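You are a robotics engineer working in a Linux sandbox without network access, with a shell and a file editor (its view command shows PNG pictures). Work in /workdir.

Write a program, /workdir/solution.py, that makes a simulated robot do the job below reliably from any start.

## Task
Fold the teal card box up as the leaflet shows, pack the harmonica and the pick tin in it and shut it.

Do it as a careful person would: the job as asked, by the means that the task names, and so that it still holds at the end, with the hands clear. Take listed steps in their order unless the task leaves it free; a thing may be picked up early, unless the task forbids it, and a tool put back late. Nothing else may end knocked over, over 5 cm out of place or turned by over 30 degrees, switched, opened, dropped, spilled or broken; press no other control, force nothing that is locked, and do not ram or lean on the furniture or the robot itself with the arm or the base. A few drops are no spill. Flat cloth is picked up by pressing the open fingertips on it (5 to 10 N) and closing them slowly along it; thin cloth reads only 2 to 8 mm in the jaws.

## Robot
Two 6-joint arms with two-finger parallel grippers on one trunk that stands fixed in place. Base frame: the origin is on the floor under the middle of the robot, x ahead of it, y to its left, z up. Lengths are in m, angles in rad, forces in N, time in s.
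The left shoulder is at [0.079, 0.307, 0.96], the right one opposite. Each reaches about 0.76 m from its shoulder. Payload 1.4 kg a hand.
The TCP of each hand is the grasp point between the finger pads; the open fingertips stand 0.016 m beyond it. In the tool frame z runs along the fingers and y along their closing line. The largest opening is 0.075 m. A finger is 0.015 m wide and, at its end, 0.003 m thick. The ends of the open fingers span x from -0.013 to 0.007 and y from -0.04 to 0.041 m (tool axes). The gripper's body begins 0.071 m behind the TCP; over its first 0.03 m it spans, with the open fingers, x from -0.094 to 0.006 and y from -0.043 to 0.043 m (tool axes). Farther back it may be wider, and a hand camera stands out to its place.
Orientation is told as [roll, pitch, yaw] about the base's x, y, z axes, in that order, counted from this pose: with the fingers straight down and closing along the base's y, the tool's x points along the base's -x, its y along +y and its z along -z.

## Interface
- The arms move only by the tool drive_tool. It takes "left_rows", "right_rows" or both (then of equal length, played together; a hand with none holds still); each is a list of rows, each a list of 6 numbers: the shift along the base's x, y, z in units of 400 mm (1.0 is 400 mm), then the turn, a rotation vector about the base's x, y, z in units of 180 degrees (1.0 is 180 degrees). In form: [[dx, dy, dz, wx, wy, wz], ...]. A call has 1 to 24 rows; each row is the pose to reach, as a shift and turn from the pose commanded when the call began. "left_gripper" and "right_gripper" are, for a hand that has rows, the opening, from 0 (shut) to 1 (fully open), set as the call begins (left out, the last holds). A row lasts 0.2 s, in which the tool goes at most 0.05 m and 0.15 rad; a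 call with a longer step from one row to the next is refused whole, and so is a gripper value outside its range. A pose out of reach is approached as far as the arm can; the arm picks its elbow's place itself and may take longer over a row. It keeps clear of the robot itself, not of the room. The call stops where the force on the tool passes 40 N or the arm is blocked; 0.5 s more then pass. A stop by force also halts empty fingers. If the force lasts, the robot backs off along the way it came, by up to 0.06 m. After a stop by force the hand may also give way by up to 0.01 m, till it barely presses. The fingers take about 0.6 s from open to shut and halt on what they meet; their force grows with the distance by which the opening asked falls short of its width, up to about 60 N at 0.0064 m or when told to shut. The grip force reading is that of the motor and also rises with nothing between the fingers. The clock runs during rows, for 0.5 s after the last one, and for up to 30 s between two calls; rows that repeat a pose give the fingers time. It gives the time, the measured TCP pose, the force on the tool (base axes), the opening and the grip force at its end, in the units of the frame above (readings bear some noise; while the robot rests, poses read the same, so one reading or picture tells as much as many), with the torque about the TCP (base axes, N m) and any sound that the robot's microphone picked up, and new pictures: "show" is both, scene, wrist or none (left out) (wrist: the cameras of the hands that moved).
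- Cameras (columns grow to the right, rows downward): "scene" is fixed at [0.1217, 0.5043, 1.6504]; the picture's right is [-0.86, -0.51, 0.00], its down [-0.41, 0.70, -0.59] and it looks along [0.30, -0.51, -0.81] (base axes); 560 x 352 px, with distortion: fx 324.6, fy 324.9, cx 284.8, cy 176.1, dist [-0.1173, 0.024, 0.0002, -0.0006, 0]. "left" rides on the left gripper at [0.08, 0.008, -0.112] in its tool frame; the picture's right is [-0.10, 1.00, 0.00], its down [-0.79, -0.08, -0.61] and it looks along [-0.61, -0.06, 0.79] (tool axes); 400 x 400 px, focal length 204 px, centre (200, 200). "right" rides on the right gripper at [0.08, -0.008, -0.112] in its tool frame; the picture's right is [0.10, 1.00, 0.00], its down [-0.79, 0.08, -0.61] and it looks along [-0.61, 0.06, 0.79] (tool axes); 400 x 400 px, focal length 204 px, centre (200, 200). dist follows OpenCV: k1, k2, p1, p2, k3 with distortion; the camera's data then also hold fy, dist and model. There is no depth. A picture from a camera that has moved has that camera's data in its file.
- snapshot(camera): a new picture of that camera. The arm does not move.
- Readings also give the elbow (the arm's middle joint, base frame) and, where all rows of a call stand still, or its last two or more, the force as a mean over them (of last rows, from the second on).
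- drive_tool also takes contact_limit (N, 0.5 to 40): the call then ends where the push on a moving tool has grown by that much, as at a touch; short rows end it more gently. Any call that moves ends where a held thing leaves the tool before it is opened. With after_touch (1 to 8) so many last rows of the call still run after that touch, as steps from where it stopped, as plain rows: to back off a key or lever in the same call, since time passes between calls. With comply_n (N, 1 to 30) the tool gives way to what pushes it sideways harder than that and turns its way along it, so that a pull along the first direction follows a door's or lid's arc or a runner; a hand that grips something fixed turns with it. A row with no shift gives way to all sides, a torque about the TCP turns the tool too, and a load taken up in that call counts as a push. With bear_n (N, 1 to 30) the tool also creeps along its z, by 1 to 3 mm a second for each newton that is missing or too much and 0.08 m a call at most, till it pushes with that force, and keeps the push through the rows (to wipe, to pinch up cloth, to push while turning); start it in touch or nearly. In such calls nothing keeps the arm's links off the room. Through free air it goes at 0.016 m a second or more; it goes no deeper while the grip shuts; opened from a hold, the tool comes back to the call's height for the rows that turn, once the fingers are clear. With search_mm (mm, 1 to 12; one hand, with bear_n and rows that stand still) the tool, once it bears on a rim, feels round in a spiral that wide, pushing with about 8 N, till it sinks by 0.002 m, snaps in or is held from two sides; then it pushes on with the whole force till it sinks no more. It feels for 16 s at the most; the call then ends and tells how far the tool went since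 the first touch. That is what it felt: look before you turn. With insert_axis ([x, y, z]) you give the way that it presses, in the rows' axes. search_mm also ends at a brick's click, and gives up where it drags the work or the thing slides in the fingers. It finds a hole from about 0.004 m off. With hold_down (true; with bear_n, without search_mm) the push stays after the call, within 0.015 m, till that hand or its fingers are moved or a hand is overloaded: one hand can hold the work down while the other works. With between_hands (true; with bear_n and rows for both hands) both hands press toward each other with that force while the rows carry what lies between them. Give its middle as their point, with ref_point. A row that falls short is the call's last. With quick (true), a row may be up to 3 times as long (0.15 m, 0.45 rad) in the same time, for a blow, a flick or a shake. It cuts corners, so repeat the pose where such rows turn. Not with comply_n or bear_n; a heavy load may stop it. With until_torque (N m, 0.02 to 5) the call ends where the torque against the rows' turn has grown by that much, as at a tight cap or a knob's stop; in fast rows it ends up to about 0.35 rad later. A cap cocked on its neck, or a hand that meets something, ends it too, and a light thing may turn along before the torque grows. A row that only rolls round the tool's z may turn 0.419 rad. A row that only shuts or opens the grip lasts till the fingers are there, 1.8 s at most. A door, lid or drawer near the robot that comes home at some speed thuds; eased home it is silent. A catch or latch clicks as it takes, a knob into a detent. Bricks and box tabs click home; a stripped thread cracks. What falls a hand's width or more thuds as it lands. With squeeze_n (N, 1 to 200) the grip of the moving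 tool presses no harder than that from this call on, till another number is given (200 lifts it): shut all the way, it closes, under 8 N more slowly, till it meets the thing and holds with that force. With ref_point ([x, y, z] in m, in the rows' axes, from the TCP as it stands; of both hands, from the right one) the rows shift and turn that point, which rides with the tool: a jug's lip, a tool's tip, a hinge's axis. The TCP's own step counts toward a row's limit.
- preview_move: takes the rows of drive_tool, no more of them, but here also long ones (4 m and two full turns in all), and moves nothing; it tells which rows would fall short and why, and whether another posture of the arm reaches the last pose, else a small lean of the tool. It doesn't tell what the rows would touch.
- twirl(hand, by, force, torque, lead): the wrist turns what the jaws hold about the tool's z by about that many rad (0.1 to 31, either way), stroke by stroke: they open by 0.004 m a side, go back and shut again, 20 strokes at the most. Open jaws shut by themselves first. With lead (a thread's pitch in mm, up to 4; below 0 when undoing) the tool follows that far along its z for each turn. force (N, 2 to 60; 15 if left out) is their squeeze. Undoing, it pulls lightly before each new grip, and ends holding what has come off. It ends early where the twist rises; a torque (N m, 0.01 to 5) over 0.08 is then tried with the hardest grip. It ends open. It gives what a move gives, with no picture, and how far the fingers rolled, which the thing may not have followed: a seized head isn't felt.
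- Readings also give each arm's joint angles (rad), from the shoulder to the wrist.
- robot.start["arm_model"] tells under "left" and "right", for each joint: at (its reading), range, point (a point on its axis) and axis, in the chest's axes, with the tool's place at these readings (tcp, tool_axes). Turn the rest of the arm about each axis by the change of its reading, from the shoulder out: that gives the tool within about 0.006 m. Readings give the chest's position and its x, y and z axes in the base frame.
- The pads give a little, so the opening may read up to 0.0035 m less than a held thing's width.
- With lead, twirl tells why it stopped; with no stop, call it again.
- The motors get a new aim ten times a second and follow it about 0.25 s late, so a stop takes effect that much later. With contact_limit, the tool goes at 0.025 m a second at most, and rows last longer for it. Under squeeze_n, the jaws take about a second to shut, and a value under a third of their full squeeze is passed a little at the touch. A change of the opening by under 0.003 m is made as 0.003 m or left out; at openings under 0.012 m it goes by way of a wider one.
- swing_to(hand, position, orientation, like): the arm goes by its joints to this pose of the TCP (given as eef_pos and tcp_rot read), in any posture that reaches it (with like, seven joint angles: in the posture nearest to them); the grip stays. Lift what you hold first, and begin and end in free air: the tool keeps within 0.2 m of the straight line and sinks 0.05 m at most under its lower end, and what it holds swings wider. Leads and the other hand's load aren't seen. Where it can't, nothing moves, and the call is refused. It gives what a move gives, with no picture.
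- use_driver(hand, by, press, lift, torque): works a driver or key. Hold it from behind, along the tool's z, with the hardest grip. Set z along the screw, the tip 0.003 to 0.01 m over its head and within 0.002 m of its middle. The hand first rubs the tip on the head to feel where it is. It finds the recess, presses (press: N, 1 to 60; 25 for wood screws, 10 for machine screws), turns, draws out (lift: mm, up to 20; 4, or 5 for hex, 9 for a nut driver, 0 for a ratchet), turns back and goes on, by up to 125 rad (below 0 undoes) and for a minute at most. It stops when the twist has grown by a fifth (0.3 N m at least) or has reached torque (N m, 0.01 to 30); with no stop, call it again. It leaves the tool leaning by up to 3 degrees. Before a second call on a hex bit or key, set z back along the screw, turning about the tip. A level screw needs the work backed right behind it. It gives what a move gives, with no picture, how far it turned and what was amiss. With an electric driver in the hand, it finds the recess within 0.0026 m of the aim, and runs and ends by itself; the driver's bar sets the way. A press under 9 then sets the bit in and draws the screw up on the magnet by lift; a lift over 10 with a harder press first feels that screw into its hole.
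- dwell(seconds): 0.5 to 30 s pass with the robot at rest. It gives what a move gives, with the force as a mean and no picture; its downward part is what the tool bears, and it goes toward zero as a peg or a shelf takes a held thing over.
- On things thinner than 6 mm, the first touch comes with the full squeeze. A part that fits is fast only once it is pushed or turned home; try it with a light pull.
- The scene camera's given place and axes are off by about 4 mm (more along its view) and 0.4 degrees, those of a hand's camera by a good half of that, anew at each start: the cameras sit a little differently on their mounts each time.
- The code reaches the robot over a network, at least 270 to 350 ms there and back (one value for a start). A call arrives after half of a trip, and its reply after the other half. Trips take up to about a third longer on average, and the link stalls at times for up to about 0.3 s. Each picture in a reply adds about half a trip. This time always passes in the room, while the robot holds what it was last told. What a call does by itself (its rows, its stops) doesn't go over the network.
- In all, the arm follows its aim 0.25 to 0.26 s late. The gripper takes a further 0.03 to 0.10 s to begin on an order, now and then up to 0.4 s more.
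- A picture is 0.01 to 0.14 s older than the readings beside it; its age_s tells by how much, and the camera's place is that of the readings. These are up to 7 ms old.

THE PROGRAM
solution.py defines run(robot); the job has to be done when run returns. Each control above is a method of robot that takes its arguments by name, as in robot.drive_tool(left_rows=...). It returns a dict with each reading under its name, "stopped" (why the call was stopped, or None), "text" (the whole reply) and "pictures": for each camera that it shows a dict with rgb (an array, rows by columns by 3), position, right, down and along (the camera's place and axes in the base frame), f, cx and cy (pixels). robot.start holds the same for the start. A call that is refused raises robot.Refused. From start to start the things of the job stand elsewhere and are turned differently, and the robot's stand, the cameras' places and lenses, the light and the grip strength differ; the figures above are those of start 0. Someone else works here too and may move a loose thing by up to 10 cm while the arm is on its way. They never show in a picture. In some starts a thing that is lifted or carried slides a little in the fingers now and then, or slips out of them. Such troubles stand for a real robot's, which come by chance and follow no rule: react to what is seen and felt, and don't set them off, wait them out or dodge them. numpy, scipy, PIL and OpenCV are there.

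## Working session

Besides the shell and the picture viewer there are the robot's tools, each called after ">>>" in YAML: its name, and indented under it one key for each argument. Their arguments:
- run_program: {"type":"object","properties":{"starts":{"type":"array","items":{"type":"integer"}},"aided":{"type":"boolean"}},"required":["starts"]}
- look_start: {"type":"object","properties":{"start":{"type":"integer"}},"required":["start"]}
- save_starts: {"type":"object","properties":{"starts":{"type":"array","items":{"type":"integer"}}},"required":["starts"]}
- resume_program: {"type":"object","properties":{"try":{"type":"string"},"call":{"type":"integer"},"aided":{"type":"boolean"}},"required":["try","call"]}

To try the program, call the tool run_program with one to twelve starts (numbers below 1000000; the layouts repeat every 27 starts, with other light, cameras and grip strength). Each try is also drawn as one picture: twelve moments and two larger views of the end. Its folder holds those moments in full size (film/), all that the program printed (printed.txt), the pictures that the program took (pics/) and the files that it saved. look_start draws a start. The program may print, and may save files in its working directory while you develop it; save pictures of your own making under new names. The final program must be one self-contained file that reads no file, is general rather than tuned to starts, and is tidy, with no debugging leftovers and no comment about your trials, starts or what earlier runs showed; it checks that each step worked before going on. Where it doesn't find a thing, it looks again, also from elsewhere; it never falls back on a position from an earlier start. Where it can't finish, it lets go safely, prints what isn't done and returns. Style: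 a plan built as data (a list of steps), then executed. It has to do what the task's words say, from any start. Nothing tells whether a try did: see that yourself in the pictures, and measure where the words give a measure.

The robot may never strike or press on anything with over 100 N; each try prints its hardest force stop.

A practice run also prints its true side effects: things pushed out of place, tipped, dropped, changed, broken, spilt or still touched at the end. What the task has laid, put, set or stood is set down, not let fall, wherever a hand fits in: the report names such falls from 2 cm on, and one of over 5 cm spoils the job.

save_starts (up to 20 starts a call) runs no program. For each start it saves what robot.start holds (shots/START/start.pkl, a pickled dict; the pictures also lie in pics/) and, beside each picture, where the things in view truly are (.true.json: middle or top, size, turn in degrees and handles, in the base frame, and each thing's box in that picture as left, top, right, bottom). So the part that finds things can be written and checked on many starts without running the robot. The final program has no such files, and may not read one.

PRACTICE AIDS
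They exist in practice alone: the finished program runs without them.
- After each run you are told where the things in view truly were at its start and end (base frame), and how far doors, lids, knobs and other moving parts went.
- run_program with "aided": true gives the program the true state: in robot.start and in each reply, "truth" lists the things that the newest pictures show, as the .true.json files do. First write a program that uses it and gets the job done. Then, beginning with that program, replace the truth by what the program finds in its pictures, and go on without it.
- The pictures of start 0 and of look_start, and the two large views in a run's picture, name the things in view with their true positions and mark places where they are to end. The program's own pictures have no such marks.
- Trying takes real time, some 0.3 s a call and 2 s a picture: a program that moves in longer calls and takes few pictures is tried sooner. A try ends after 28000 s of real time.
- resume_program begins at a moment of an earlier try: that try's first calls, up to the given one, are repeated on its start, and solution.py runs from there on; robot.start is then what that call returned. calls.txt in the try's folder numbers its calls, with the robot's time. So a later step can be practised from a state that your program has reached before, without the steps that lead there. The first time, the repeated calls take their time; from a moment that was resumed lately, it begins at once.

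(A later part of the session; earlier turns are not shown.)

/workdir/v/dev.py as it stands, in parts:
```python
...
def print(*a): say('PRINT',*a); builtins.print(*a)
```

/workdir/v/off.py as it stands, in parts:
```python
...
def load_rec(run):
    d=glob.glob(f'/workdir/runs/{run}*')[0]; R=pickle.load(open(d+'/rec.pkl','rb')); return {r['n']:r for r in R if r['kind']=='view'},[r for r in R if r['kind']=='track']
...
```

>>> run_program:
  starts: [0,2,7,13,18,24]
  aided: true

```text
start 0: the program ran to its end; ended at 606 s after 288 calls; force stops 0; side effects: none; picture: runs/077_start0/film.png
truly, at the start (base frame, m): teal card box middle [0.449, -0.129, 0.751], turned -131.0 degrees; harmonica middle [0.522, 0.126, 0.76], turned -89.0 degrees; teal card box inside top [0.451, -0.13, 0.753], turned -131.0 degrees; pick tin middle [0.477, -0.379, 0.759], turned -96.0 degrees; teal card box right back ear middle [0.438, -0.264, 0.751], turned to 0.0 degrees (shut 90.0, open 0.0); teal card box right side middle [0.377, -0.212, 0.751], turned to -0.0 degrees (shut 90.0, open 0.0); teal card box right lid wing middle [0.504, -0.307, 0.751], turned to 0.0 degrees (shut 90.0, open 0.0); teal card box right front ear middle [0.315, -0.158, 0.751], turned to -0.0 degrees (shut 90.0, open 0.0)
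truly, at the end (base frame, m): teal card box wall top middle [0.382, -0.08, 0.799], turned to 86.1 degrees (shut 90.0, open 0.0); teal card box lid flap middle [0.382, -0.072, 0.778], turned to 86.3 degrees (shut 90.0, open 0.0); teal card box front wall middle [0.382, -0.084, 0.775], turned to 89.4 degrees (shut 90.0, open 0.0); teal card box inner wall middle [0.382, -0.076, 0.776], turned to 93.0 degrees (shut 90.0, open 0.0); teal card box lid middle [0.383, -0.02, 0.798], turned to 93.4 degrees (shut 90.0, open 0.0); teal card box back wall middle [0.383, 0.031, 0.775], turned to 87.4 degrees (shut 90.0, open 0.0); teal card box right side middle [0.469, -0.027, 0.775], turned to 89.4 degrees (shut 90.0, open 0.0); teal card box left side middle [0.296, -0.026, 0.775], turned to 89.4 degrees (shut 90.0, open 0.0); orange t-shirt middle [0.735, 0.269, 0.784], its own corners (two of the hem, then the upper outer ends) [[0.814, 0.273, 0.751], [0.744, 0.261, 0.751], [0.681, 0.364, 0.751], [0.788, 0.207, 0.751]], the middle of its top edge [0.654, 0.281, 0.76], 17% lying open; box leaflet middle [0.844, -0.051, 0.883], turned -92.0 degrees
truly, parts that move: teal card box right back ear turns from 90 (shut) to 0 (open) degrees: 0 at the start, -15.5 to 149.4 on the way, 89.4 at the end; teal card box right side turns from 90 (shut) to 0 (open) degrees: -0 at the start, -0 to 141.8 on the way, 89.4 at the end; teal card box right lid wing turns from 90 (shut) to 0 (open) degrees: 0 at the start, 0 to 172 on the way, 93.1 at the end; teal card box right front ear turns from 90 (shut) to 0 (open) degrees: -0 at the start, -15.6 to 148.8 on the way, 89.6 at the end; teal card box left front ear turns from 90 (shut) to 0 (open) degrees: -0 at the start, -18.8 to 149.2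 on the way, 89.6 at the end; teal card box inner wall turns from 90 (shut) to 0 (open) degrees: -0 at the start, -0 to 107.7 on the way, 93 at the end; teal card box wall top turns from 90 (shut) to 0 (open) degrees: -0 at the start, -0 to 97.5 on the way, 86.1 at the end; teal card box left side turns from 90 (shut) to 0 (open) degrees: -0 at the start, -0 to 142.9 on the way, 89.4 at the end
ALL DONE

start 2: the program ran to its end; ended at 642 s after 297 calls; force stops 0; side effects: none; picture: runs/077_start2/film.png
truly, at the start (base frame, m): teal card box middle [0.443, -0.044, 0.751], turned -142.0 degrees; harmonica middle [0.459, 0.218, 0.76], turned 85.0 degrees; teal card box inside top [0.444, -0.046, 0.753], turned -142.0 degrees; pick tin middle [0.456, -0.331, 0.759], turned -96.0 degrees; teal card box right back ear middle [0.405, -0.175, 0.751], turned to 0.0 degrees (shut 90.0, open 0.0); teal card box right side middle [0.356, -0.112, 0.751], turned to -0.0 degrees (shut 90.0, open 0.0); teal card box right lid wing middle [0.461, -0.23, 0.751], turned to 0.0 degrees (shut 90.0, open 0.0); teal card box right front ear middle [0.305, -0.046, 0.751], turned to -0.0 degrees (shut 90.0, open 0.0); teal card box back wall middle [0.492, -0.108, 0.751], turned to -0.0 degrees (shut 90.0, open 0.0); teal card box lid middle [0.538, -0.167, 0.751], turned to -0.0 degrees (shut 90.0, open 0.0); teal card box front wall middle [0.394, 0.019, 0.751], turned to -0.0 degrees (shut 90.0, open 0.0); teal card box lid flap middle [0.581, -0.223, 0.751], turned to 0.0 degrees (shut 90.0, open 0.0); teal card box wall top middle [0.377, 0.04, 0.751], turned to -0.0 degrees (shut 90.0, open 0.0); teal card box inner wall middle [0.361, 0.061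, 0.751], turned to -0.0 degrees (shut 90.0, open 0.0); teal card box left back ear middle [0.579, -0.04, 0.751], turned to 0.0 degrees (shut 90.0, open 0.0); teal card box left lid wing middle [0.618, -0.109, 0.751], turned to 0.0 degrees (shut 90.0, open 0.0)
truly, at the end (base frame, m): teal card box middle [0.431, 0.019, 0.751], turned -95.0 degrees; harmonica middle [0.439, 0.285, 0.76], turned 180.0 degrees; teal card box inside top [0.432, 0.019, 0.753], turned -95.0 degrees; pick tin middle [0.456, -0.331, 0.759], turned -96.0 degrees; teal card box right side middle [0.423, -0.067, 0.775], turned to 89.2 degrees (shut 90.0, open 0.0); teal card box left back ear middle [0.492, 0.075, 0.775], turned to 83.4 degrees (shut 90.0, open 0.0); teal card box left side middle [0.438, 0.106, 0.775], turned to 89.2 degrees (shut 90.0, open 0.0); teal card box right back ear middle [0.482, -0.046, 0.775], turned to 83.2 degrees (shut 90.0, open 0.0); teal card box wall top middle [0.377, 0.024, 0.799], turned to 86.7 degrees (shut 90.0, open 0.0); teal card box inner wall middle [0.381, 0.024, 0.776], turned to 92.4 degrees (shut 90.0, open 0.0); teal card box front wall middle [0.374, 0.024, 0.775], turned to 89.4 degrees (shut 90.0, open 0.0); teal card box back wall middle [0.511, 0.013, 0.752], turned to 0.0 degrees (shut 90.0, open 0.0); teal card box left lid wing middle [0.596, 0.105, 0.752], turned to 0.1 degrees (shut 90.0, open 0.0); teal card box right lid wing middle [0.58, -0.092, 0.752], turned to 0.2 degrees (shut 90.0, open 0.0); teal card box lid middle [0.585, 0.006, 0.752], turned to -0.0 degrees (shut 90.0, open 0.0); teal card box lid flap middle [0.655, 0.001, 0.751], turned to 0.0 degrees (shut 90.0, open 0.0)
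truly, parts that move: teal card box right back ear turns from 90 (shut) to 0 (open) degrees: 0 at the start, -22.6 to 148.7 on the way, 83.2 at the end; teal card box right side turns from 90 (shut) to 0 (open) degrees: -0 at the start, -0 to 144.2 on the way, 89.2 at the end; teal card box right lid wing turns from 90 (shut) to 0 (open) degrees: 0 at the start, 0 to 0.2 on the way, 0.2 at the end; teal card box right front ear turns from 90 (shut) to 0 (open) degrees: -0 at the start, -22.6 to 145 on the way, 89.6 at the end; teal card box back wall turns from 90 (shut) to 0 (open) degrees: -0 at the start, -0.2 to 0.2 on the way, 0 at the end; teal card box lid turns from 90 (shut) to 0 (open) degrees: -0 at the start, -0.2 to 0.2 on the way, -0 at the end; teal card box front wall turns from 90 (shut) to 0 (open) degrees: -0 at the start, -0 to 95.1 on the way, 89.4 at the end; teal card box lid flap turns from 90 (shut) to 0 (open) degrees: 0 at the start, 0 to 0 on the way, 0 at the end
FAILED lock the inner wall

start 7: the program ran to its end; ended at 722 s after 330 calls; force stops 0; side effects: none; picture: runs/077_start7/film.png
truly, at the start (base frame, m): teal card box middle [0.435, -0.025, 0.751], turned -65.0 degrees; harmonica middle [0.367, 0.22, 0.76], turned 78.0 degrees; teal card box inside top [0.437, -0.025, 0.753], turned -65.0 degrees; pick tin middle [0.408, -0.298, 0.759], turned -80.0 degrees; teal card box left front ear middle [0.314, 0.04, 0.751], turned to -0.0 degrees (shut 90.0, open 0.0); teal card box left side middle [0.389, 0.075, 0.751], turned to -0.0 degrees (shut 90.0, open 0.0); teal card box left back ear middle [0.461, 0.108, 0.751], turned to 0.0 degrees (shut 90.0, open 0.0); teal card box front wall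 middle [0.362, -0.059, 0.751], turned to -0.0 degrees (shut 90.0, open 0.0); teal card box wall top middle [0.338, -0.071, 0.751], turned to -0.0 degrees (shut 90.0, open 0.0); teal card box inner wall middle [0.314, -0.082, 0.751], turned to -0.0 degrees (shut 90.0, open 0.0); teal card box back wall middle [0.508, 0.009, 0.751], turned to -0.0 degrees (shut 90.0, open 0.0); teal card box left lid wing middle [0.536, 0.131, 0.751], turned to 0.0 degrees (shut 90.0, open 0.0); teal card box lid middle [0.576, 0.04, 0.751], turned to -0.0 degrees (shut 90.0, open 0.0); teal card box right front ear middle [0.407, -0.16, 0.751], turned to -0.0 degrees (shut 90.0, open 0.0); teal card box right side middle [0.482, -0.125, 0.751], turned to -0.0 degrees (shut 90.0, open 0.0); teal card box right back ear middle [0.554, -0.091, 0.751], turned to 0.0 degrees (shut 90.0, open 0.0)
truly, at the end (base frame, m): teal card box middle [0.415, 0.014, 0.751], turned -97.0 degrees; harmonica middle [0.408, 0.278, 0.76], turned -179.0 degrees; teal card box inside top [0.417, 0.014, 0.753], turned -97.0 degrees; pick tin middle [0.408, -0.298, 0.759], turned -80.0 degrees; teal card box right side middle [0.405, -0.072, 0.775], turned to 89.8 degrees (shut 90.0, open 0.0); teal card box left back ear middle [0.482, 0.067, 0.775], turned to 75.3 degrees (shut 90.0, open 0.0); teal card box right back ear middle [0.464, -0.053, 0.775], turned to 83.4 degrees (shut 90.0, open 0.0); teal card box left side middle [0.425, 0.1, 0.775], turned to 89.8 degrees (shut 90.0, open 0.0); teal card box wall top middle [0.362, 0.02, 0.798], turned to 93.8 degrees (shut 90.0, open 0.0); teal card box inner wall middle [0.366, 0.02, 0.775], turned to 85.3 degrees (shut 90.0, open 0.0); teal card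 box front wall middle [0.358, 0.02, 0.775], turned to 89.4 degrees (shut 90.0, open 0.0); teal card box back wall middle [0.495, 0.004, 0.751], turned to 0.0 degrees (shut 90.0, open 0.0); teal card box left lid wing middle [0.583, 0.094, 0.752], turned to 0.2 degrees (shut 90.0, open 0.0); teal card box right lid wing middle [0.56, -0.103, 0.752], turned to 0.1 degrees (shut 90.0, open 0.0); teal card box lid middle [0.569, -0.004, 0.752], turned to -0.0 degrees (shut 90.0, open 0.0); teal card box lid flap middle [0.639, -0.013, 0.752], turned to 0.0 degrees (shut 90.0, open 0.0)
truly, parts that move: teal card box left front ear turns from 90 (shut) to 0 (open) degrees: -0 at the start, -21.5 to 149 on the way, 89.6 at the end; teal card box left side turns from 90 (shut) to 0 (open) degrees: -0 at the start, -0 to 143.9 on the way, 89.8 at the end; teal card box left back ear turns from 90 (shut) to 0 (open) degrees: 0 at the start, -21.5 to 149.4 on the way, 75.3 at the end; teal card box front wall turns from 90 (shut) to 0 (open) degrees: -0 at the start, -0 to 91.8 on the way, 89.4 at the end; teal card box wall top turns from 90 (shut) to 0 (open) degrees: -0 at the start, -0 to 97.5 on the way, 93.8 at the end; teal card box inner wall turns from 90 (shut) to 0 (open) degrees: -0 at the start, -0 to 109.3 on the way, 85.3 at the end; teal card box back wall turns from 90 (shut) to 0 (open) degrees: -0 at the start, -1.1 to 0.4 on the way, 0 at the end; teal card box left lid wing turns from 90 (shut) to 0 (open) degrees: 0 at the start, 0 to 0.3 on the way, 0.2 at the end
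FAILED lock the inner wall

start 13: the program ran to its end; ended at 737 s after 326 calls; force stops 1, the hardest at 40 N; side effects: none; picture: runs/077_start13/film.png
truly, at the start (base frame, m): teal card box middle [0.462, 0.068, 0.751], turned 92.0 degrees; harmonica middle [0.412, 0.285, 0.76], turned -137.0 degrees; teal card box inside top [0.46, 0.067, 0.753], turned 92.0 degrees; pick tin middle [0.436, -0.198, 0.759], turned -93.0 degrees; teal card box right back ear middle [0.377, 0.174, 0.751], turned to 0.0 degrees (shut 90.0, open 0.0); teal card box right lid wing middle [0.3, 0.16, 0.751], turned to 0.0 degrees (shut 90.0, open 0.0); teal card box right side middle [0.457, 0.178, 0.751], turned to -0.0 degrees (shut 90.0, open 0.0); teal card box back wall middle [0.381, 0.064, 0.751], turned to -0.0 degrees (shut 90.0, open 0.0); teal card box lid middle [0.307, 0.061, 0.751], turned to -0.0 degrees (shut 90.0, open 0.0); teal card box lid flap middle [0.236, 0.058, 0.751], turned to -0.0 degrees (shut 90.0, open 0.0); teal card box right front ear middle [0.539, 0.181, 0.751], turned to -0.0 degrees (shut 90.0, open 0.0); teal card box front wall middle [0.542, 0.071, 0.751], turned to -0.0 degrees (shut 90.0, open 0.0); teal card box left lid wing middle [0.308, -0.038, 0.751], turned to 0.0 degrees (shut 90.0, open 0.0); teal card box left back ear middle [0.387, -0.046, 0.751], turned to 0.0 degrees (shut 90.0, open 0.0); teal card box wall top middle [0.569, 0.072, 0.751], turned to -0.0 degrees (shut 90.0, open 0.0); teal card box left side middle [0.466, -0.043, 0.751], turned to -0.0 degrees (shut 90.0, open 0.0)
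truly, at the end (base frame, m): teal card box wall top middle [0.392, -0.079, 0.799], turned to 87.5 degrees (shut 90.0, open 0.0); teal card box front wall middle [0.392, -0.082, 0.775], turned to 89.4 degrees (shut 90.0, open 0.0); teal card box lid flap middle [0.392, -0.07, 0.777], turned to 85.8 degrees (shut 90.0, open 0.0); teal card box inner wall middle [0.392, -0.075, 0.776], turned to 91.6 degrees (shut 90.0, open 0.0); teal card box lid middle [0.392, -0.018, 0.797], turned to 93.8 degrees (shut 90.0, open 0.0); teal card box back wall middle [0.392, 0.033, 0.775], turned to 87.4 degrees (shut 90.0, open 0.0); teal card box right side middle [0.479, -0.025, 0.775], turned to 89.4 degrees (shut 90.0, open 0.0); teal card box left side middle [0.306, -0.025, 0.775], turned to 89.4 degrees (shut 90.0, open 0.0); red plug middle [0.562, -0.391, 0.757], turned 90.0 degrees; red plug middle [0.562, -0.433, 0.757], turned 90.0 degrees; box leaflet middle [0.845, 0.001, 0.883], turned -109.0 degrees; green plug middle [0.562, -0.474, 0.757], turned 90.0 degrees; orange t-shirt middle [0.685, 0.419, 0.784], its own corners (two of the hem, then the upper outer ends) [[0.764, 0.423, 0.751], [0.694, 0.411, 0.751], [0.631, 0.514, 0.751], [0.738, 0.357, 0.751]], the middle of its top edge [0.604, 0.431, 0.76], 17% lying open
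truly, parts that move: teal card box right back ear turns from 90 (shut) to 0 (open) degrees: 0 at the start, -71.1 to 149 on the way, 89.4 at the end; teal card box right lid wing turns from 90 (shut) to 0 (open) degrees: 0 at the start, 0 to 172 on the way, 92.3 at the end; teal card box right side turns from 90 (shut) to 0 (open) degrees: -0 at the start, -0 to 158.6 on the way, 89.4 at the end; teal card box back wall turns from 90 (shut) to 0 (open) degrees: -0 at the start, -0.7 to 90.5 on the way, 87.4 at the end; teal card box lid turns from 90 (shut) to 0 (open) degrees: -0 at the start, -0.2 to 93.8 on the way, 93.8 at the end; teal card box lid flap turns from 90 (shut) to 0 (open) degrees: -0 at the start, -1.8 to 124.1 on the way, 85.8 at the end; teal card box right front ear turns from 90 (shut) to 0 (open) degrees: -0 at the start, -71.1 to 149.6 on the way, 89.6 at the end; teal card box front wall turns from 90 (shut) to 0 (open) degrees: -0 at the start, -0 to 90.8 on the way, 89.4 at the end
ALL DONE

start 18: the program ran to its end; ended at 645 s after 288 calls; force stops 0; side effects: none; picture: runs/077_start18/film.png
truly, at the start (base frame, m): teal card box middle [0.478, -0.102, 0.751], turned -17.0 degrees; harmonica middle [0.423, 0.246, 0.76], turned 31.0 degrees; teal card box inside top [0.478, -0.101, 0.753], turned -17.0 degrees; pick tin middle [0.425, -0.299, 0.759], turned -106.0 degrees; teal card box left front ear middle [0.349, -0.15, 0.751], turned to -0.0 degrees (shut 90.0, open 0.0); teal card box inner wall middle [0.44, -0.23, 0.751], turned to -0.0 degrees (shut 90.0, open 0.0); teal card box wall top middle [0.447, -0.205, 0.751], turned to -0.0 degrees (shut 90.0, open 0.0); teal card box front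 wall middle [0.455, -0.179, 0.751], turned to -0.0 degrees (shut 90.0, open 0.0); teal card box left back ear middle [0.395, 0.006, 0.751], turned to 0.0 degrees (shut 90.0, open 0.0); teal card box left side middle [0.372, -0.071, 0.751], turned to -0.0 degrees (shut 90.0, open 0.0); teal card box left lid wing middle [0.428, 0.077, 0.751], turned to 0.0 degrees (shut 90.0, open 0.0); teal card box right front ear middle [0.56, -0.213, 0.751], turned to -0.0 degrees (shut 90.0, open 0.0); teal card box back wall middle [0.501, -0.025, 0.751], turned to -0.0 degrees (shut 90.0, open 0.0); teal card box lid middle [0.522, 0.046, 0.751], turned to -0.0 degrees (shut 90.0, open 0.0); teal card box right side middle [0.584, -0.134, 0.751], turned to -0.0 degrees (shut 90.0, open 0.0); teal card box lid flap middle [0.543, 0.114, 0.751], turned to 0.0 degrees (shut 90.0, open 0.0)
truly, at the end (base frame, m): teal card box wall top middle [0.374, -0.084, 0.799], turned to 84.1 degrees (shut 90.0, open 0.0); teal card box front wall middle [0.374, -0.087, 0.775], turned to 89.4 degrees (shut 90.0, open 0.0); teal card box lid flap middle [0.374, -0.076, 0.778], turned to 86.2 degrees (shut 90.0, open 0.0); teal card box inner wall middle [0.374, -0.08, 0.776], turned to 94.9 degrees (shut 90.0, open 0.0); teal card box lid middle [0.376, -0.023, 0.798], turned to 93.5 degrees (shut 90.0, open 0.0); teal card box back wall middle [0.378, 0.027, 0.775], turned to 87.4 degrees (shut 90.0, open 0.0); teal card box right side middle [0.462, -0.033, 0.775], turned to 89.4 degrees (shut 90.0, open 0.0); teal card box left lid wing middle [0.295, -0.023, 0.781], turned to 93.4 degrees (shut 90.0, open 0.0); teal card box left side middle [0.289, -0.028, 0.775], turned to 89.4 degrees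 (shut 90.0, open 0.0); orange t-shirt middle [0.685, 0.319, 0.784], its own corners (two of the hem, then the upper outer ends) [[0.764, 0.323, 0.751], [0.694, 0.311, 0.751], [0.631, 0.414, 0.751], [0.738, 0.257, 0.751]], the middle of its top edge [0.604, 0.331, 0.76], 17% lying open; box leaflet middle [0.837, 0.005, 0.883], turned -87.0 degrees
truly, parts that move: teal card box left front ear turns from 90 (shut) to 0 (open) degrees: -0 at the start, -19 to 148.9 on the way, 89.6 at the end; teal card box inner wall turns from 90 (shut) to 0 (open) degrees: -0 at the start, -0 to 106.5 on the way, 94.9 at the end; teal card box wall top turns from 90 (shut) to 0 (open) degrees: -0 at the start, -0 to 97.5 on the way, 84.1 at the end; teal card box front wall turns from 90 (shut) to 0 (open) degrees: -0 at the start, -0.2 to 92.6 on the way, 89.4 at the end; teal card box left back ear turns from 90 (shut) to 0 (open) degrees: 0 at the start, -19 to 150.2 on the way, 89.4 at the end; teal card box left side turns from 90 (shut) to 0 (open) degrees: -0 at the start, -0 to 143 on the way, 89.4 at the end; teal card box left lid wing turns from 90 (shut) to 0 (open) degrees: 0 at the start, 0 to 172 on the way, 93.4 at the end; teal card box right front ear turns from 90 (shut) to 0 (open) degrees: -0 at the start, -20.3 to 148.5 on the way, 89.6 at the end
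ALL DONE

start 24: the program ran to its end; ended at 555 s after 248 calls; force stops 1, the hardest at 40 N; side effects: none; picture: runs/077_start24/film.png
truly, at the start (base frame, m): teal card box middle [0.477, -0.08, 0.751], turned -2.0 degrees; harmonica middle [0.427, 0.28, 0.76], turned -36.0 degrees; teal card box inside top [0.477, -0.078, 0.753], turned -2.0 degrees; pick tin middle [0.435, -0.279, 0.759], turned -88.0 degrees; teal card box left front ear middle [0.364, -0.158, 0.751], turned to -0.0 degrees (shut 90.0, open 0.0); teal card box left side middle [0.367, -0.076, 0.751], turned to -0.0 degrees (shut 90.0, open 0.0); teal card box inner wall middle [0.472, -0.213, 0.751], turned to -0.0 degrees (shut 90.0, open 0.0); teal card box wall top middle [0.473, -0.187, 0.751], turned to -0.0 degrees (shut 90.0, open 0.0); teal card box front wall middle [0.474, -0.16, 0.751], turned to -0.0 degrees (shut 90.0, open 0.0); teal card box left lid wing middle [0.384, 0.081, 0.751], turned to 0.0 degrees (shut 90.0, open 0.0); teal card box left back ear middle [0.37, 0.004, 0.751], turned to 0.0 degrees (shut 90.0, open 0.0); teal card box right front ear middle [0.584, -0.166, 0.751], turned to -0.0 degrees (shut 90.0, open 0.0); teal card box back wall middle [0.48, 0.0, 0.751], turned to -0.0 degrees (shut 90.0, open 0.0); teal card box lid middle [0.483, 0.075, 0.751], turned to -0.0 degrees (shut 90.0, open 0.0); teal card box lid flap middle [0.485, 0.146, 0.751], turned to 0.0 degrees (shut 90.0, open 0.0); teal card box right side middle [0.587, -0.084, 0.751], turned to -0.0 degrees (shut 90.0, open 0.0)
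truly, at the end (base frame, m): teal card box middle [0.357, -0.007, 0.751], turned -91.0 degrees; harmonica middle [0.427, 0.28, 0.76], turned -36.0 degrees; teal card box inside top [0.359, -0.007, 0.753], turned -91.0 degrees; pick tin middle [0.435, -0.279, 0.759], turned -88.0 degrees; teal card box right side middle [0.356, -0.094, 0.775], turned to 88.7 degrees (shut 90.0, open 0.0); teal card box left lid wing middle [0.504, 0.071, 0.803], turned to 93.6 degrees (shut 90.0, open 0.0); teal card box left back ear middle [0.415, 0.053, 0.776], turned to 83.0 degrees (shut 90.0, open 0.0); teal card box right back ear middle [0.412, -0.069, 0.776], turned to 83.6 degrees (shut 90.0, open 0.0); teal card box left side middle [0.359, 0.08, 0.775], turned to 88.7 degrees (shut 90.0, open 0.0); teal card box wall top middle [0.304, -0.006, 0.799], turned to 81.2 degrees (shut 90.0, open 0.0); teal card box inner wall middle [0.308, -0.006, 0.776], turned to 97.8 degrees (shut 90.0, open 0.0); teal card box front wall middle [0.301, -0.006, 0.775], turned to 89.5 degrees (shut 90.0, open 0.0); teal card box lid middle [0.506, -0.01, 0.787], turned to 2.9 degrees (shut 90.0, open 0.0); teal card box right lid wing middle [0.505, -0.108, 0.792], turned to 16.0 degrees (shut 90.0, open 0.0); teal card box back wall middle [0.436, -0.009, 0.759], turned to 19.4 degrees (shut 90.0, open 0.0); teal card box lid flap middle [0.571, -0.011, 0.814], turned to 1.1 degrees (shut 90.0, open 0.0)
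truly, parts that move: teal card box left front ear turns from 90 (shut) to 0 (open) degrees: -0 at the start, -22.2 to 148.6 on the way, 89.7 at the end; teal card box left side turns from 90 (shut) to 0 (open) degrees: -0 at the start, -0 to 144.1 on the way, 88.7 at the end; teal card box inner wall turns from 90 (shut) to 0 (open) degrees: -0 at the start, -0 to 110.9 on the way, 97.8 at the end; teal card box wall top turns from 90 (shut) to 0 (open) degrees: -0 at the start, -0 to 83.5 on the way, 81.2 at the end; teal card box front wall turns from 90 (shut) to 0 (open) degrees: -0 at the start, -0 to 99.3 on the way, 89.5 at the end; teal card box left lid wing turns from 90 (shut) to 0 (open) degrees: 0 at the start, 0 to 172 on the way, 93.6 at the end; teal card box left back ear turns from 90 (shut) to 0 (open) degrees: 0 at the start, -22.2 to 149.2 on the way, 83 at the end; teal card box right front ear turns from 90 (shut) to 0 (open) degrees: -0 at the start, -17.6 to 134.4 on the way, 89.7 at the end
FAILED fold the right wing
```

```bash
cd /workdir; grep -H -E "heard|stopped in.*force" runs/077*/log.txt | cut -c1-260 | sed 's/runs.077_//'; awk '/== .*lock the/{p=1} p' runs/077_start2/log.txt | cut -c1-130 | head -34
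```

```text
start0/log.txt:#177 359s r 26,-47,10 aim 21,-47,11 f 0,0,-3 w12.4 |  heard: click, click
start13/log.txt:#57 91s l 108,-87,2 aim 95,-25,0 f -1,2,-5 w0.0 | r -103,84,8 aim -171,-44,0 f -1,-2,-5 w0.0 |  stopped in row 3 (left hand): the force on the tool passed its limit at 40 N (the readings are from after the stop); the commanded pose is 
start13/log.txt:#217 455s r 24,-46,12 aim 21,-47,11 f 0,0,-3 w12.5 |  heard: click, click
start18/log.txt:#176 370s r 25,-47,10 aim 21,-47,11 f 0,0,-3 w12.6 |  heard: click, click
start2/log.txt:#188 393s r 24,-46,12 aim 21,-47,11 f 0,0,-3 w12.6 |  heard: click, click
start24/log.txt:#115 208s l -74,84,19 aim -71,22,22 f 0,0,0 w5.2 |  stopped in row 7 (right hand): the force on the tool passed its limit at 40 N (the readings are from after the stop); the commanded pose is now the measured one
start24/log.txt:#197 412s r 31,-49,7 aim 21,-47,11 f 0,0,-3 w12.5 |  heard: click, click
start7/log.txt:#185 387s r 23,-45,13 aim 21,-47,11 f 0,0,-3 w12.4 |  heard: click, click
== [163] lock the inner wall (real 533s)
#164 340s l -36,20,-1 aim -32,20,0 f 0,0,-18 w0.0 | r 23,-169,94 aim 21,-168,95 f 0,0,0 w0.0 | 
#165 342s r 22,-93,80 aim 21,-92,81 f 0,0,0 w53.6 | 
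#166 347s r 23,-27,56 aim 21,-14,50 f -0,0,-3 w53.6 | 
#167 349s r 23,-28,51 aim 21,-14,50 f -0,0,-10 w53.6 | 
#168 352s r 20,-66,85 aim 21,-67,86 f 0,0,0 w53.6 | 
#169 353s r 21,-92,117 aim 21,-92,120 f 0,0,0 w53.6 | 
#170 355s l -33,20,77 aim -32,20,80 f 0,0,0 w0.0 | 
#171 358s l -90,58,176 aim -91,59,180 f 0,0,0 w0.0 | r 91,0,181 aim 90,1,180 f 0,0,0 w0.0 | 
   TRUE (415,4,-90.0) rs=84 ls=83 rfe=83 lfe=84 rbe=84 lbe=84 fw=53 wt=34 iw=28  
   err (-3.8,-3.3,-0.5) lfe+3 lbe+5 fw-3 wt+19 iw+43 [2.0s] share 0.85
== [173] lock the inner wall (real 566s)
#174 364s l -36,20,-1 aim -32,20,0 f 0,0,-18 w0.0 | r 23,-169,94 aim 21,-168,95 f 0,0,0 w0.0 | 
#175 366s r 18,-49,61 aim 21,-51,53 f 0,0,0 w53.6 | 
#176 369s r 20,-36,53 aim 21,-14,50 f 0,0,-4 w53.3 | 
#177 373s l -130,-30,108 aim -130,-30,110 f 0,0,0 w0.0 | 
#178 374s r 23,-27,32 aim 21,-14,41 f 0,0,-7 w50.3 | 
#179 376s r 27,-28,19 aim 21,-17,32 f 0,0,-7 w45.5 | 
#180 377s r 27,-31,14 aim 21,-23,23 f 0,0,-6 w37.4 | 
#181 380s r 26,-37,11 aim 21,-29,17 f 0,0,-5 w30.3 | 
#182 381s r 26,-42,11 aim 21,-38,13 f 0,0,-4 w21.8 | 
#183 383s r 24,-46,12 aim 21,-47,11 f 0,0,-3 w8.5 | 
#184 385s r 24,-46,12 aim 21,-47,11 f 0,0,-3 w8.5 | 
#185 387s l -62,-47,52 aim -62,-48,49 f 0,0,0 w0.0 | 
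#186 389s l -64,-47,48 aim -62,-48,48 f 0,0,-10 w0.0 | 
#187 391s l -65,-48,45 aim -62,-48,48 f 0,0,-22 w0.0 | 
#188 393s r 24,-46,12 aim 21,-47,11 f 0,0,-3 w12.6 |  heard: click, click
#189 395s l -76,-50,69 aim -76,-48,72 f 0,0,0 w0.0 | 
#190 396s r 22,-45,12 aim 21,-47,11 f 0,0,0 w12.6 | 
#191 398s r 22,-47,11 aim 21,-47,11 f 0,0,0 w74.7 | 
#192 400s r 22,-53,85 aim 21,-52,90 f 0,0,0 w74.7 | 
#193 403s l -91,58,181 aim -91,59,180 f 0,0,0 w0.0 | r 90,-0,176 aim 90,1,180 f 0,0,0 w0.0 | 
   TRUE (421,4,-90.0) rs=89 ls=89 rfe=90 lfe=90 rbe=84 lbe=84 fw=89 wt=86 iw=93  
   err (-4.9,-4.6,-0.9) rbe+3 lbe+5 fw-3 wt-48 iw-12 [16.0s] share 0.81
```

View /workdir/runs/077_start0/film.png

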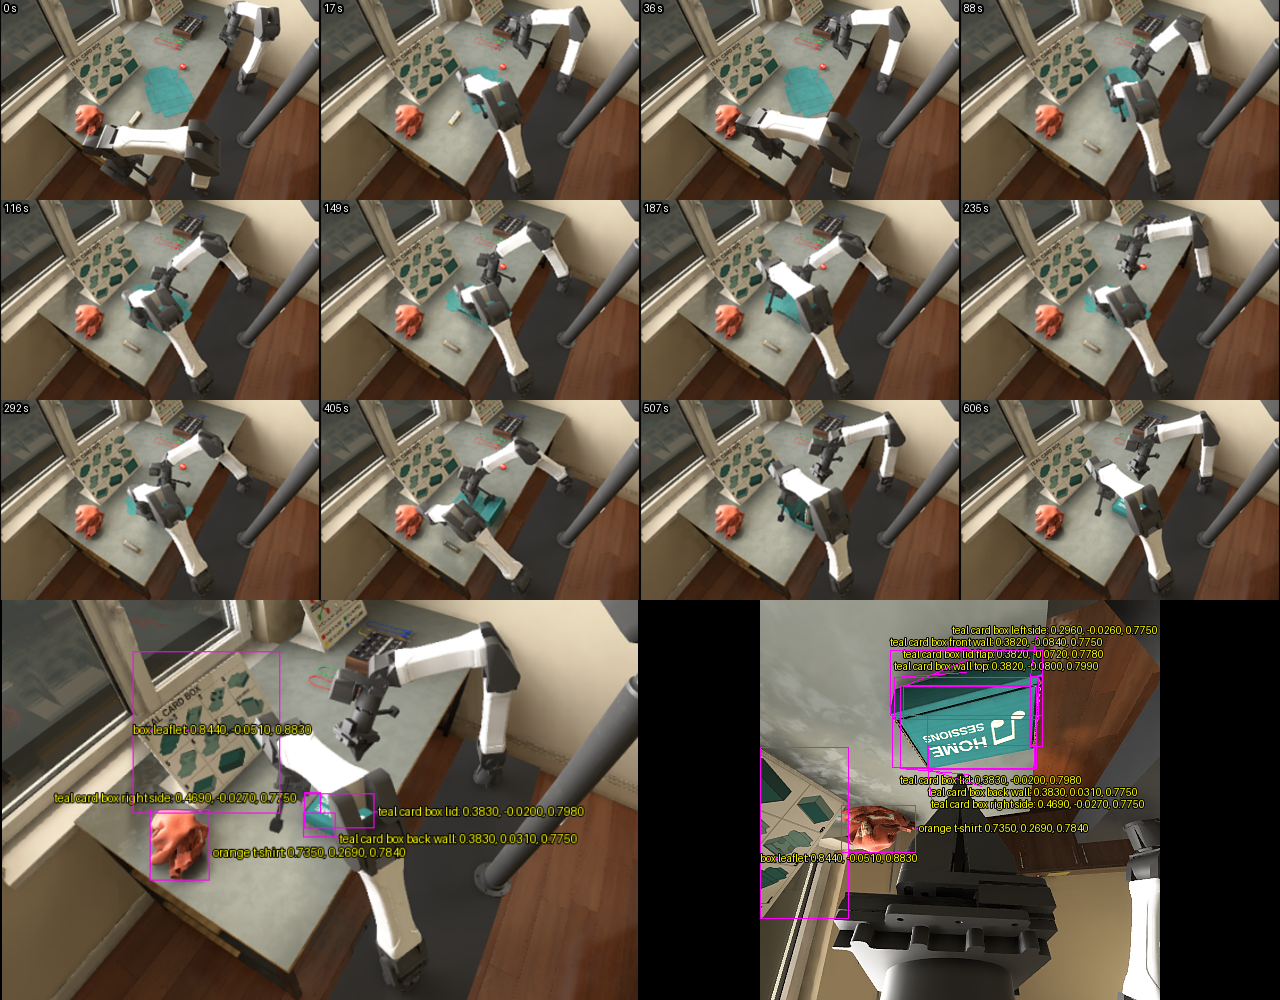

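```bash
cd /workdir; cat v/off.py; echo ----; cat v/t2.py; echo ----; cat v/t4.py; v/L 077 'TRUE|err|==' 150 | grep -vE '^   TRUE' | awk '/^==/{n=$0;next} /^#/{print;next} {print substr(n,4,28) $0}' | grep -E '^#|[a-z][+-][1-9][0-9]|share 0\.[0-7]|share 0\.8[0-4]' | cut -c1-150
```

```text
import pickle,json,glob,sys,time,os
exec(''.join(open(f).read() for f in sorted(glob.glob('/workdir/v/p[1-6]_*.py'))))
np.set_printoptions(precision=3,suppress=True,linewidth=220)
def shot_truth(s):
    T={}
    for f in glob.glob(f'/workdir/shots/{s}/pics/*.true.json'):
        for t in json.load(open(f))['things']: T[t['name']]=t
    return T
def draw(view,state,cam=None,sc=2):
    cam=cam or view.camera; im=cv2.resize(view.picture['rgb'][...,::-1],None,fx=sc,fy=sc,interpolation=cv2.INTER_CUBIC)
    e=visible_edges(state,view,cam); s,w=match(view,e,3)
    cv2.drawContours(im,[(c*sc).astype(np.int32) for c in cv2.findContours(view.hidden.astype('u1'),cv2.RETR_LIST,cv2.CHAIN_APPROX_SIMPLE)[0]],-1,(255,0,0),1)
    for q,b,g in zip(e.pixels,e.against_card,(w>0)&(abs(s)<1.5)): cv2.circle(im,tuple(int(a) for a in q*sc),1,((255,255,255) if b else (0,255,255)) if g else (0,0,255),-1)
    return im if view.name=='scene' else im[::-1,::-1].copy()
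def mont(ims,cols,f='/workdir/v/m.png'):
    H=max(i.shape[0] for i in ims); W=max(i.shape[1] for i in ims)
    ims=[cv2.copyMakeBorder(i,0,H-i.shape[0],0,W-i.shape[1],0) for i in ims]
    while len(ims)%cols: ims.append(ims[0]*0)
    cv2.imwrite(f,np.vstack([np.hstack(ims[i:i+cols]) for i in range(0,len(ims),cols)]))
def label(im,t): cv2.putText(im,str(t),(3,14),0,.5,(0,255,255),1); return im
def load_rec(run):
    d=glob.glob(f'/workdir/runs/{run}*')[0]; R=pickle.load(open(d+'/rec.pkl','rb')); return {r['n']:r for r in R if r['kind']=='view'},[r for r in R if r['kind']=='track']
def mkview(r):
    V=View(r['name'],r['picture'],r['reading']); V.camera=Camera(*r['camera']); V.truth=r['truth']; V.n=r['n']; return V
def truth_state(s,views):
    T={}; s=s.copy()
    for V in views: T.update(V.truth)
    b=T.get('teal card box') or T.get('teal card box inside')
    if b: s[:2]=(b.get('centre') or b.get('top'))[:2]; s[2]+=np.radians(wrap(b['yaw']-np.degrees(s[2])))
    for n in SLOT:
        if 'teal card box '+n in T: s[SLOT[n]]=np.radians(T['teal card box '+n]['now'])
    return s
def short(n): return ''.join(w[0] for w in n.split())
def show_state(s): return f'({s[0]*1e3:.0f},{s[1]*1e3:.0f},{np.degrees(s[2]):.1f}) '+' '.join(f'{short(n)}={np.degrees(s[SLOT[n]]):.0f}' for n in SLOT if abs(s[SLOT[n]])>.03)
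----
exec(open('/workdir/v/off.py').read())
V,T=load_rec(sys.argv[1]); ims=[]
print([(i,t['step'][9:20]) for i,t in enumerate(T)])
for i in map(int,sys.argv[2:]):
    t=T[i]; views=[mkview(V[n]) for n in t['ns']]; s=truth_state(t['prior'],views); s[:3]=t['result'][:3]
    for s in (s,t['result']):
        r=fit(views,s,np.r_[.01,.01,.05,np.full(14,.03)],(.0016,.006),(10,5,3,2))
        print(i,t['step'],show_state(s),'\n   ',show_state(r.state),r.found,r.seen,[misplaced_pixels(v,c,r.state) for v,c in zip(views,r.cameras)])
        for v,c in zip(views,r.cameras): ims.append(label(draw(v,r.state,c,3)[450:1050,150:1050],f'{i} {v.name}'))
mont(ims,2)
----
exec(open('/workdir/v/off.py').read())
def outs(step):
    h='left' if 'left' in step else 'right'
    if 'side' in step: return [{h+' side':86,h+' front ear':-12,h+' back ear':-12}]
    if 'ears' in step: return [{h+' front ear':85,h+' back ear':85}]
    if 'start the front' in step: return [{'front wall':24}]
    return []
for run in sys.argv[1:]:
    V,T=load_rec(run); last=None
    for i,t in enumerate(T):
        if 'fold' not in t['step'] and 'start' not in t['step']: continue
        views=[mkview(V[n]) for n in t['ns']]; tr=truth_state(t['prior'],views); t0=time.time(); s=t['prior'].copy()
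        if last is not None: s[3:]=last[3:]
        r=recognise(views,s,outs(t['step']),.05,range(-12,13,3)); d=r.state-tr; last=r.state
        print(run,i,t['step'][:22],show_state(tr),f'  || err',*[f'{short(n)}{np.degrees(d[SLOT[n]]):+.0f}' for n in SLOT if abs(d[SLOT[n]])>.06],f'share {r.found/r.seen:.2f}',r.doubtful,f'{time.time()-t0:.1f}s')
##### /workdir/runs/077_start0
[150] fold the wall top over   err (2.4,2.6,-0.1) lbe+3 fw+3 wt-13 iw+10 [1.4s] share 0.95
[241] pack the pick tin (rea   err (2.2,1.4,0.1) rfe-8 rbe+5 wt+9 iw-10 [4.6s] share 0.87
[254] turn the box (real 773   err (3.0,4.6,0.1) rs+4 rfe-4 wt+8 iw-11 llw+3 [0.8s] share 0.88
[265] shut the lid (real 798   err (2.5,4.9,-0.1) rs+5 rfe-3 fw+6 wt+10 iw-10 llw+4 [4.1s] share 0.87
##### /workdir/runs/077_start13
[233] fold the left wing (re   err (-10.9,2.3,-0.2) rfe-8 lfe-9 rbe+3 lbe+3 fw+16 [8.8s] share 0.82
[249] fold the lid flap (rea   err (-10.5,-0.1,-0.3) rfe-8 rbe+4 wt-66 iw-92 [16.0s] share 0.86
[268] pack the harmonica (re   err (-10.2,1.5,-0.1) rfe-8 rbe+3 wt-67 iw-91 [3.1s] share 0.83
[281] pack the pick tin (rea   err (-10.0,0.0,-0.2) rfe-8 rbe+4 wt-67 iw-90 [2.2s] share 0.82
[294] turn the box (real 939   err (-11.0,1.6,0.0) rs+3 lfe-5 wt-58 iw+14 [6.2s] share 0.88
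[305] shut the lid (real 970   err (-10.4,-0.4,-0.2) rs+4 lfe-3 wt-54 iw+15 l-5 [1.9s] share 0.90
##### /workdir/runs/077_start18
[161] lock the inner wall (r   err (8.0,-0.0,-0.0) rbe+4 lbe+5 [10.5s] share 0.81
[192] fold the left wing (re   err (7.9,2.1,0.5) lfe-10 rbe+3 wt+5 iw-5 [4.7s] share 0.90
[208] fold the lid flap (rea   err (7.5,1.0,-0.1) rfe-12 rbe+3 lbe+4 wt+7 iw-8 lf+4 [6.1s] share 0.86
[227] pack the harmonica (re   err (7.6,2.2,0.1) rfe-11 rbe+3 lbe+4 wt+8 iw-9 lf+4 [1.5s] share 0.83
[240] pack the pick tin (rea   err (7.8,0.8,-0.1) rfe-10 lbe+4 wt+8 iw-9 lf+4 [1.2s] share 0.83
[253] turn the box (real 770   err (8.1,3.8,0.2) rs+4 rfe-4 lfe-5 wt+6 iw-98 [8.6s] share 0.80
[264] shut the lid (real 801   err (7.5,1.3,0.5) rs+3 ls+3 rfe-3 lfe-4 rbe-4 lbe-4 wt+7 iw-98 l-4 [5.1s] share 0.86
##### /workdir/runs/077_start2
[151] fold the wall top over   err (-4.2,-3.3,-0.6) lfe+3 lbe+4 wt-15 iw+12 [1.5s] share 0.87
[163] lock the inner wall (r   err (-3.8,-3.3,-0.5) lfe+3 lbe+5 fw-3 wt+19 iw+43 [2.0s] share 0.85
[173] lock the inner wall (r   err (-4.9,-4.6,-0.9) rbe+3 lbe+5 fw-3 wt-48 iw-12 [16.0s] share 0.81
[195] lock the inner wall (r   err (-4.6,-4.4,-0.9) rbe+3 lbe+6 wt-53 iw-108 [18.3s] share 0.84
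[228] lock the inner wall (r   err (-4.6,-4.4,-1.3) rbe+3 lbe+5 wt-54 iw-108 [8.6s] share 0.84
[261] lock the inner wall (r   err (-4.4,-4.4,-0.7) rbe+4 lbe+4 fw-3 wt-49 iw-22 [8.4s] share 0.81
##### /workdir/runs/077_start24
[150] fold the wall top over   err (4.5,4.3,0.1) wt-13 iw+11 [1.7s] share 0.93
[172] lock the inner wall (r   err (4.7,3.1,0.2) wt+18 iw-20 [1.7s] share 0.91
[182] lock the inner wall (r   err (4.8,2.7,-0.0) rfe-5 lfe-9 rbe+4 wt+8 iw-9 [13.7s] share 0.84
[204] fold the back wall up    err (5.6,2.1,0.6) rfe-5 lfe-10 lbe-3 wt+9 iw-10 [0.9s] share 0.86
[213] fold the left wing (re   err (4.8,3.2,0.4) rfe-6 lfe-10 wt+10 iw-11 [2.0s] share 0.88
[221] fold the right wing (r   err (4.9,3.9,0.6) rfe-6 lfe-10 fw-3 wt+11 iw-11 [2.0s] share 0.87
[229] fold the right wing (r   err (4.8,2.6,0.3) rfe-7 lfe-10 fw-3 wt+11 iw-12 [2.1s] share 0.87
[237] fold the right wing (r   err (5.6,3.0,0.5) rfe-7 lfe-10 wt+12 iw-12 [2.4s] share 0.88
##### /workdir/runs/077_start7
[158] fold the wall top over   err (-1.2,-0.9,-0.1) lfe+3 lbe+4 wt+10 iw-10 [2.7s] share 0.91
[170] lock the inner wall (r   err (-2.3,-1.8,-0.1) rfe-9 lfe-8 rbe+3 lbe+6 wt-56 iw-103 [22.2s] share 0.90
[192] lock the inner wall (r   err (-2.5,-1.4,-0.0) rfe-9 rbe+4 lbe+5 wt-56 iw-104 [20.5s] share 0.90
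[225] lock the inner wall (r   err (-1.8,-1.0,-1.0) rfe-4 rbe+3 lbe+6 wt-59 iw-102 [10.4s] share 0.90
[259] lock the inner wall (r   err (-1.8,-2.0,-0.8) rfe-10 rbe+3 lbe+5 wt-60 iw-101 [7.3s] share 0.86
[293] lock the inner wall (r   err (-1.6,-1.9,-0.2) rfe-10 rbe+3 lbe+6 wt-59 iw-14 [5.3s] share 0.85
```

```bash
cd /workdir; python3 - <<'E'
exec(open('/workdir/v/off.py').read())
for r in ('077_start2','077_start7'):
    V,T=load_rec(r); print([(i,t['ns'][0]) for i,t in enumerate(T)])
E
python3 v/t2.py 077_start7 -5 | tail -4
```

```text
[(0, 54), (1, 60), (2, 66), (3, 85), (4, 105), (5, 123), (6, 141), (7, 150), (8, 162), (9, 172), (10, 194), (11, 227), (12, 260), (13, 293)]
[(0, 54), (1, 60), (2, 79), (3, 98), (4, 112), (5, 130), (6, 148), (7, 157), (8, 169), (9, 191), (10, 224), (11, 258), (12, 292), (13, 326)]
-5 lock the inner wall (415,-2,-92.1) rs=90 ls=89 rfe=90 lfe=90 rbe=84 lbe=75 fw=89 wt=90 iw=89 
    (414,-2,-92.1) rs=89 ls=89 rfe=90 lfe=90 rbe=86 lbe=75 fw=88 wt=90 iw=89 895 1104 [np.uint64(2796), np.uint64(914)]
-5 lock the inner wall (415,-2,-92.1) rs=88 ls=88 rfe=80 lfe=81 rbe=87 lbe=81 fw=88 wt=34 iw=-14 llw=-2 
    (415,-2,-92.1) rs=88 ls=88 rfe=80 lfe=81 rbe=87 lbe=81 fw=88 wt=34 iw=-14 llw=-2 862 971 [np.uint64(2783), np.uint64(949)]
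```

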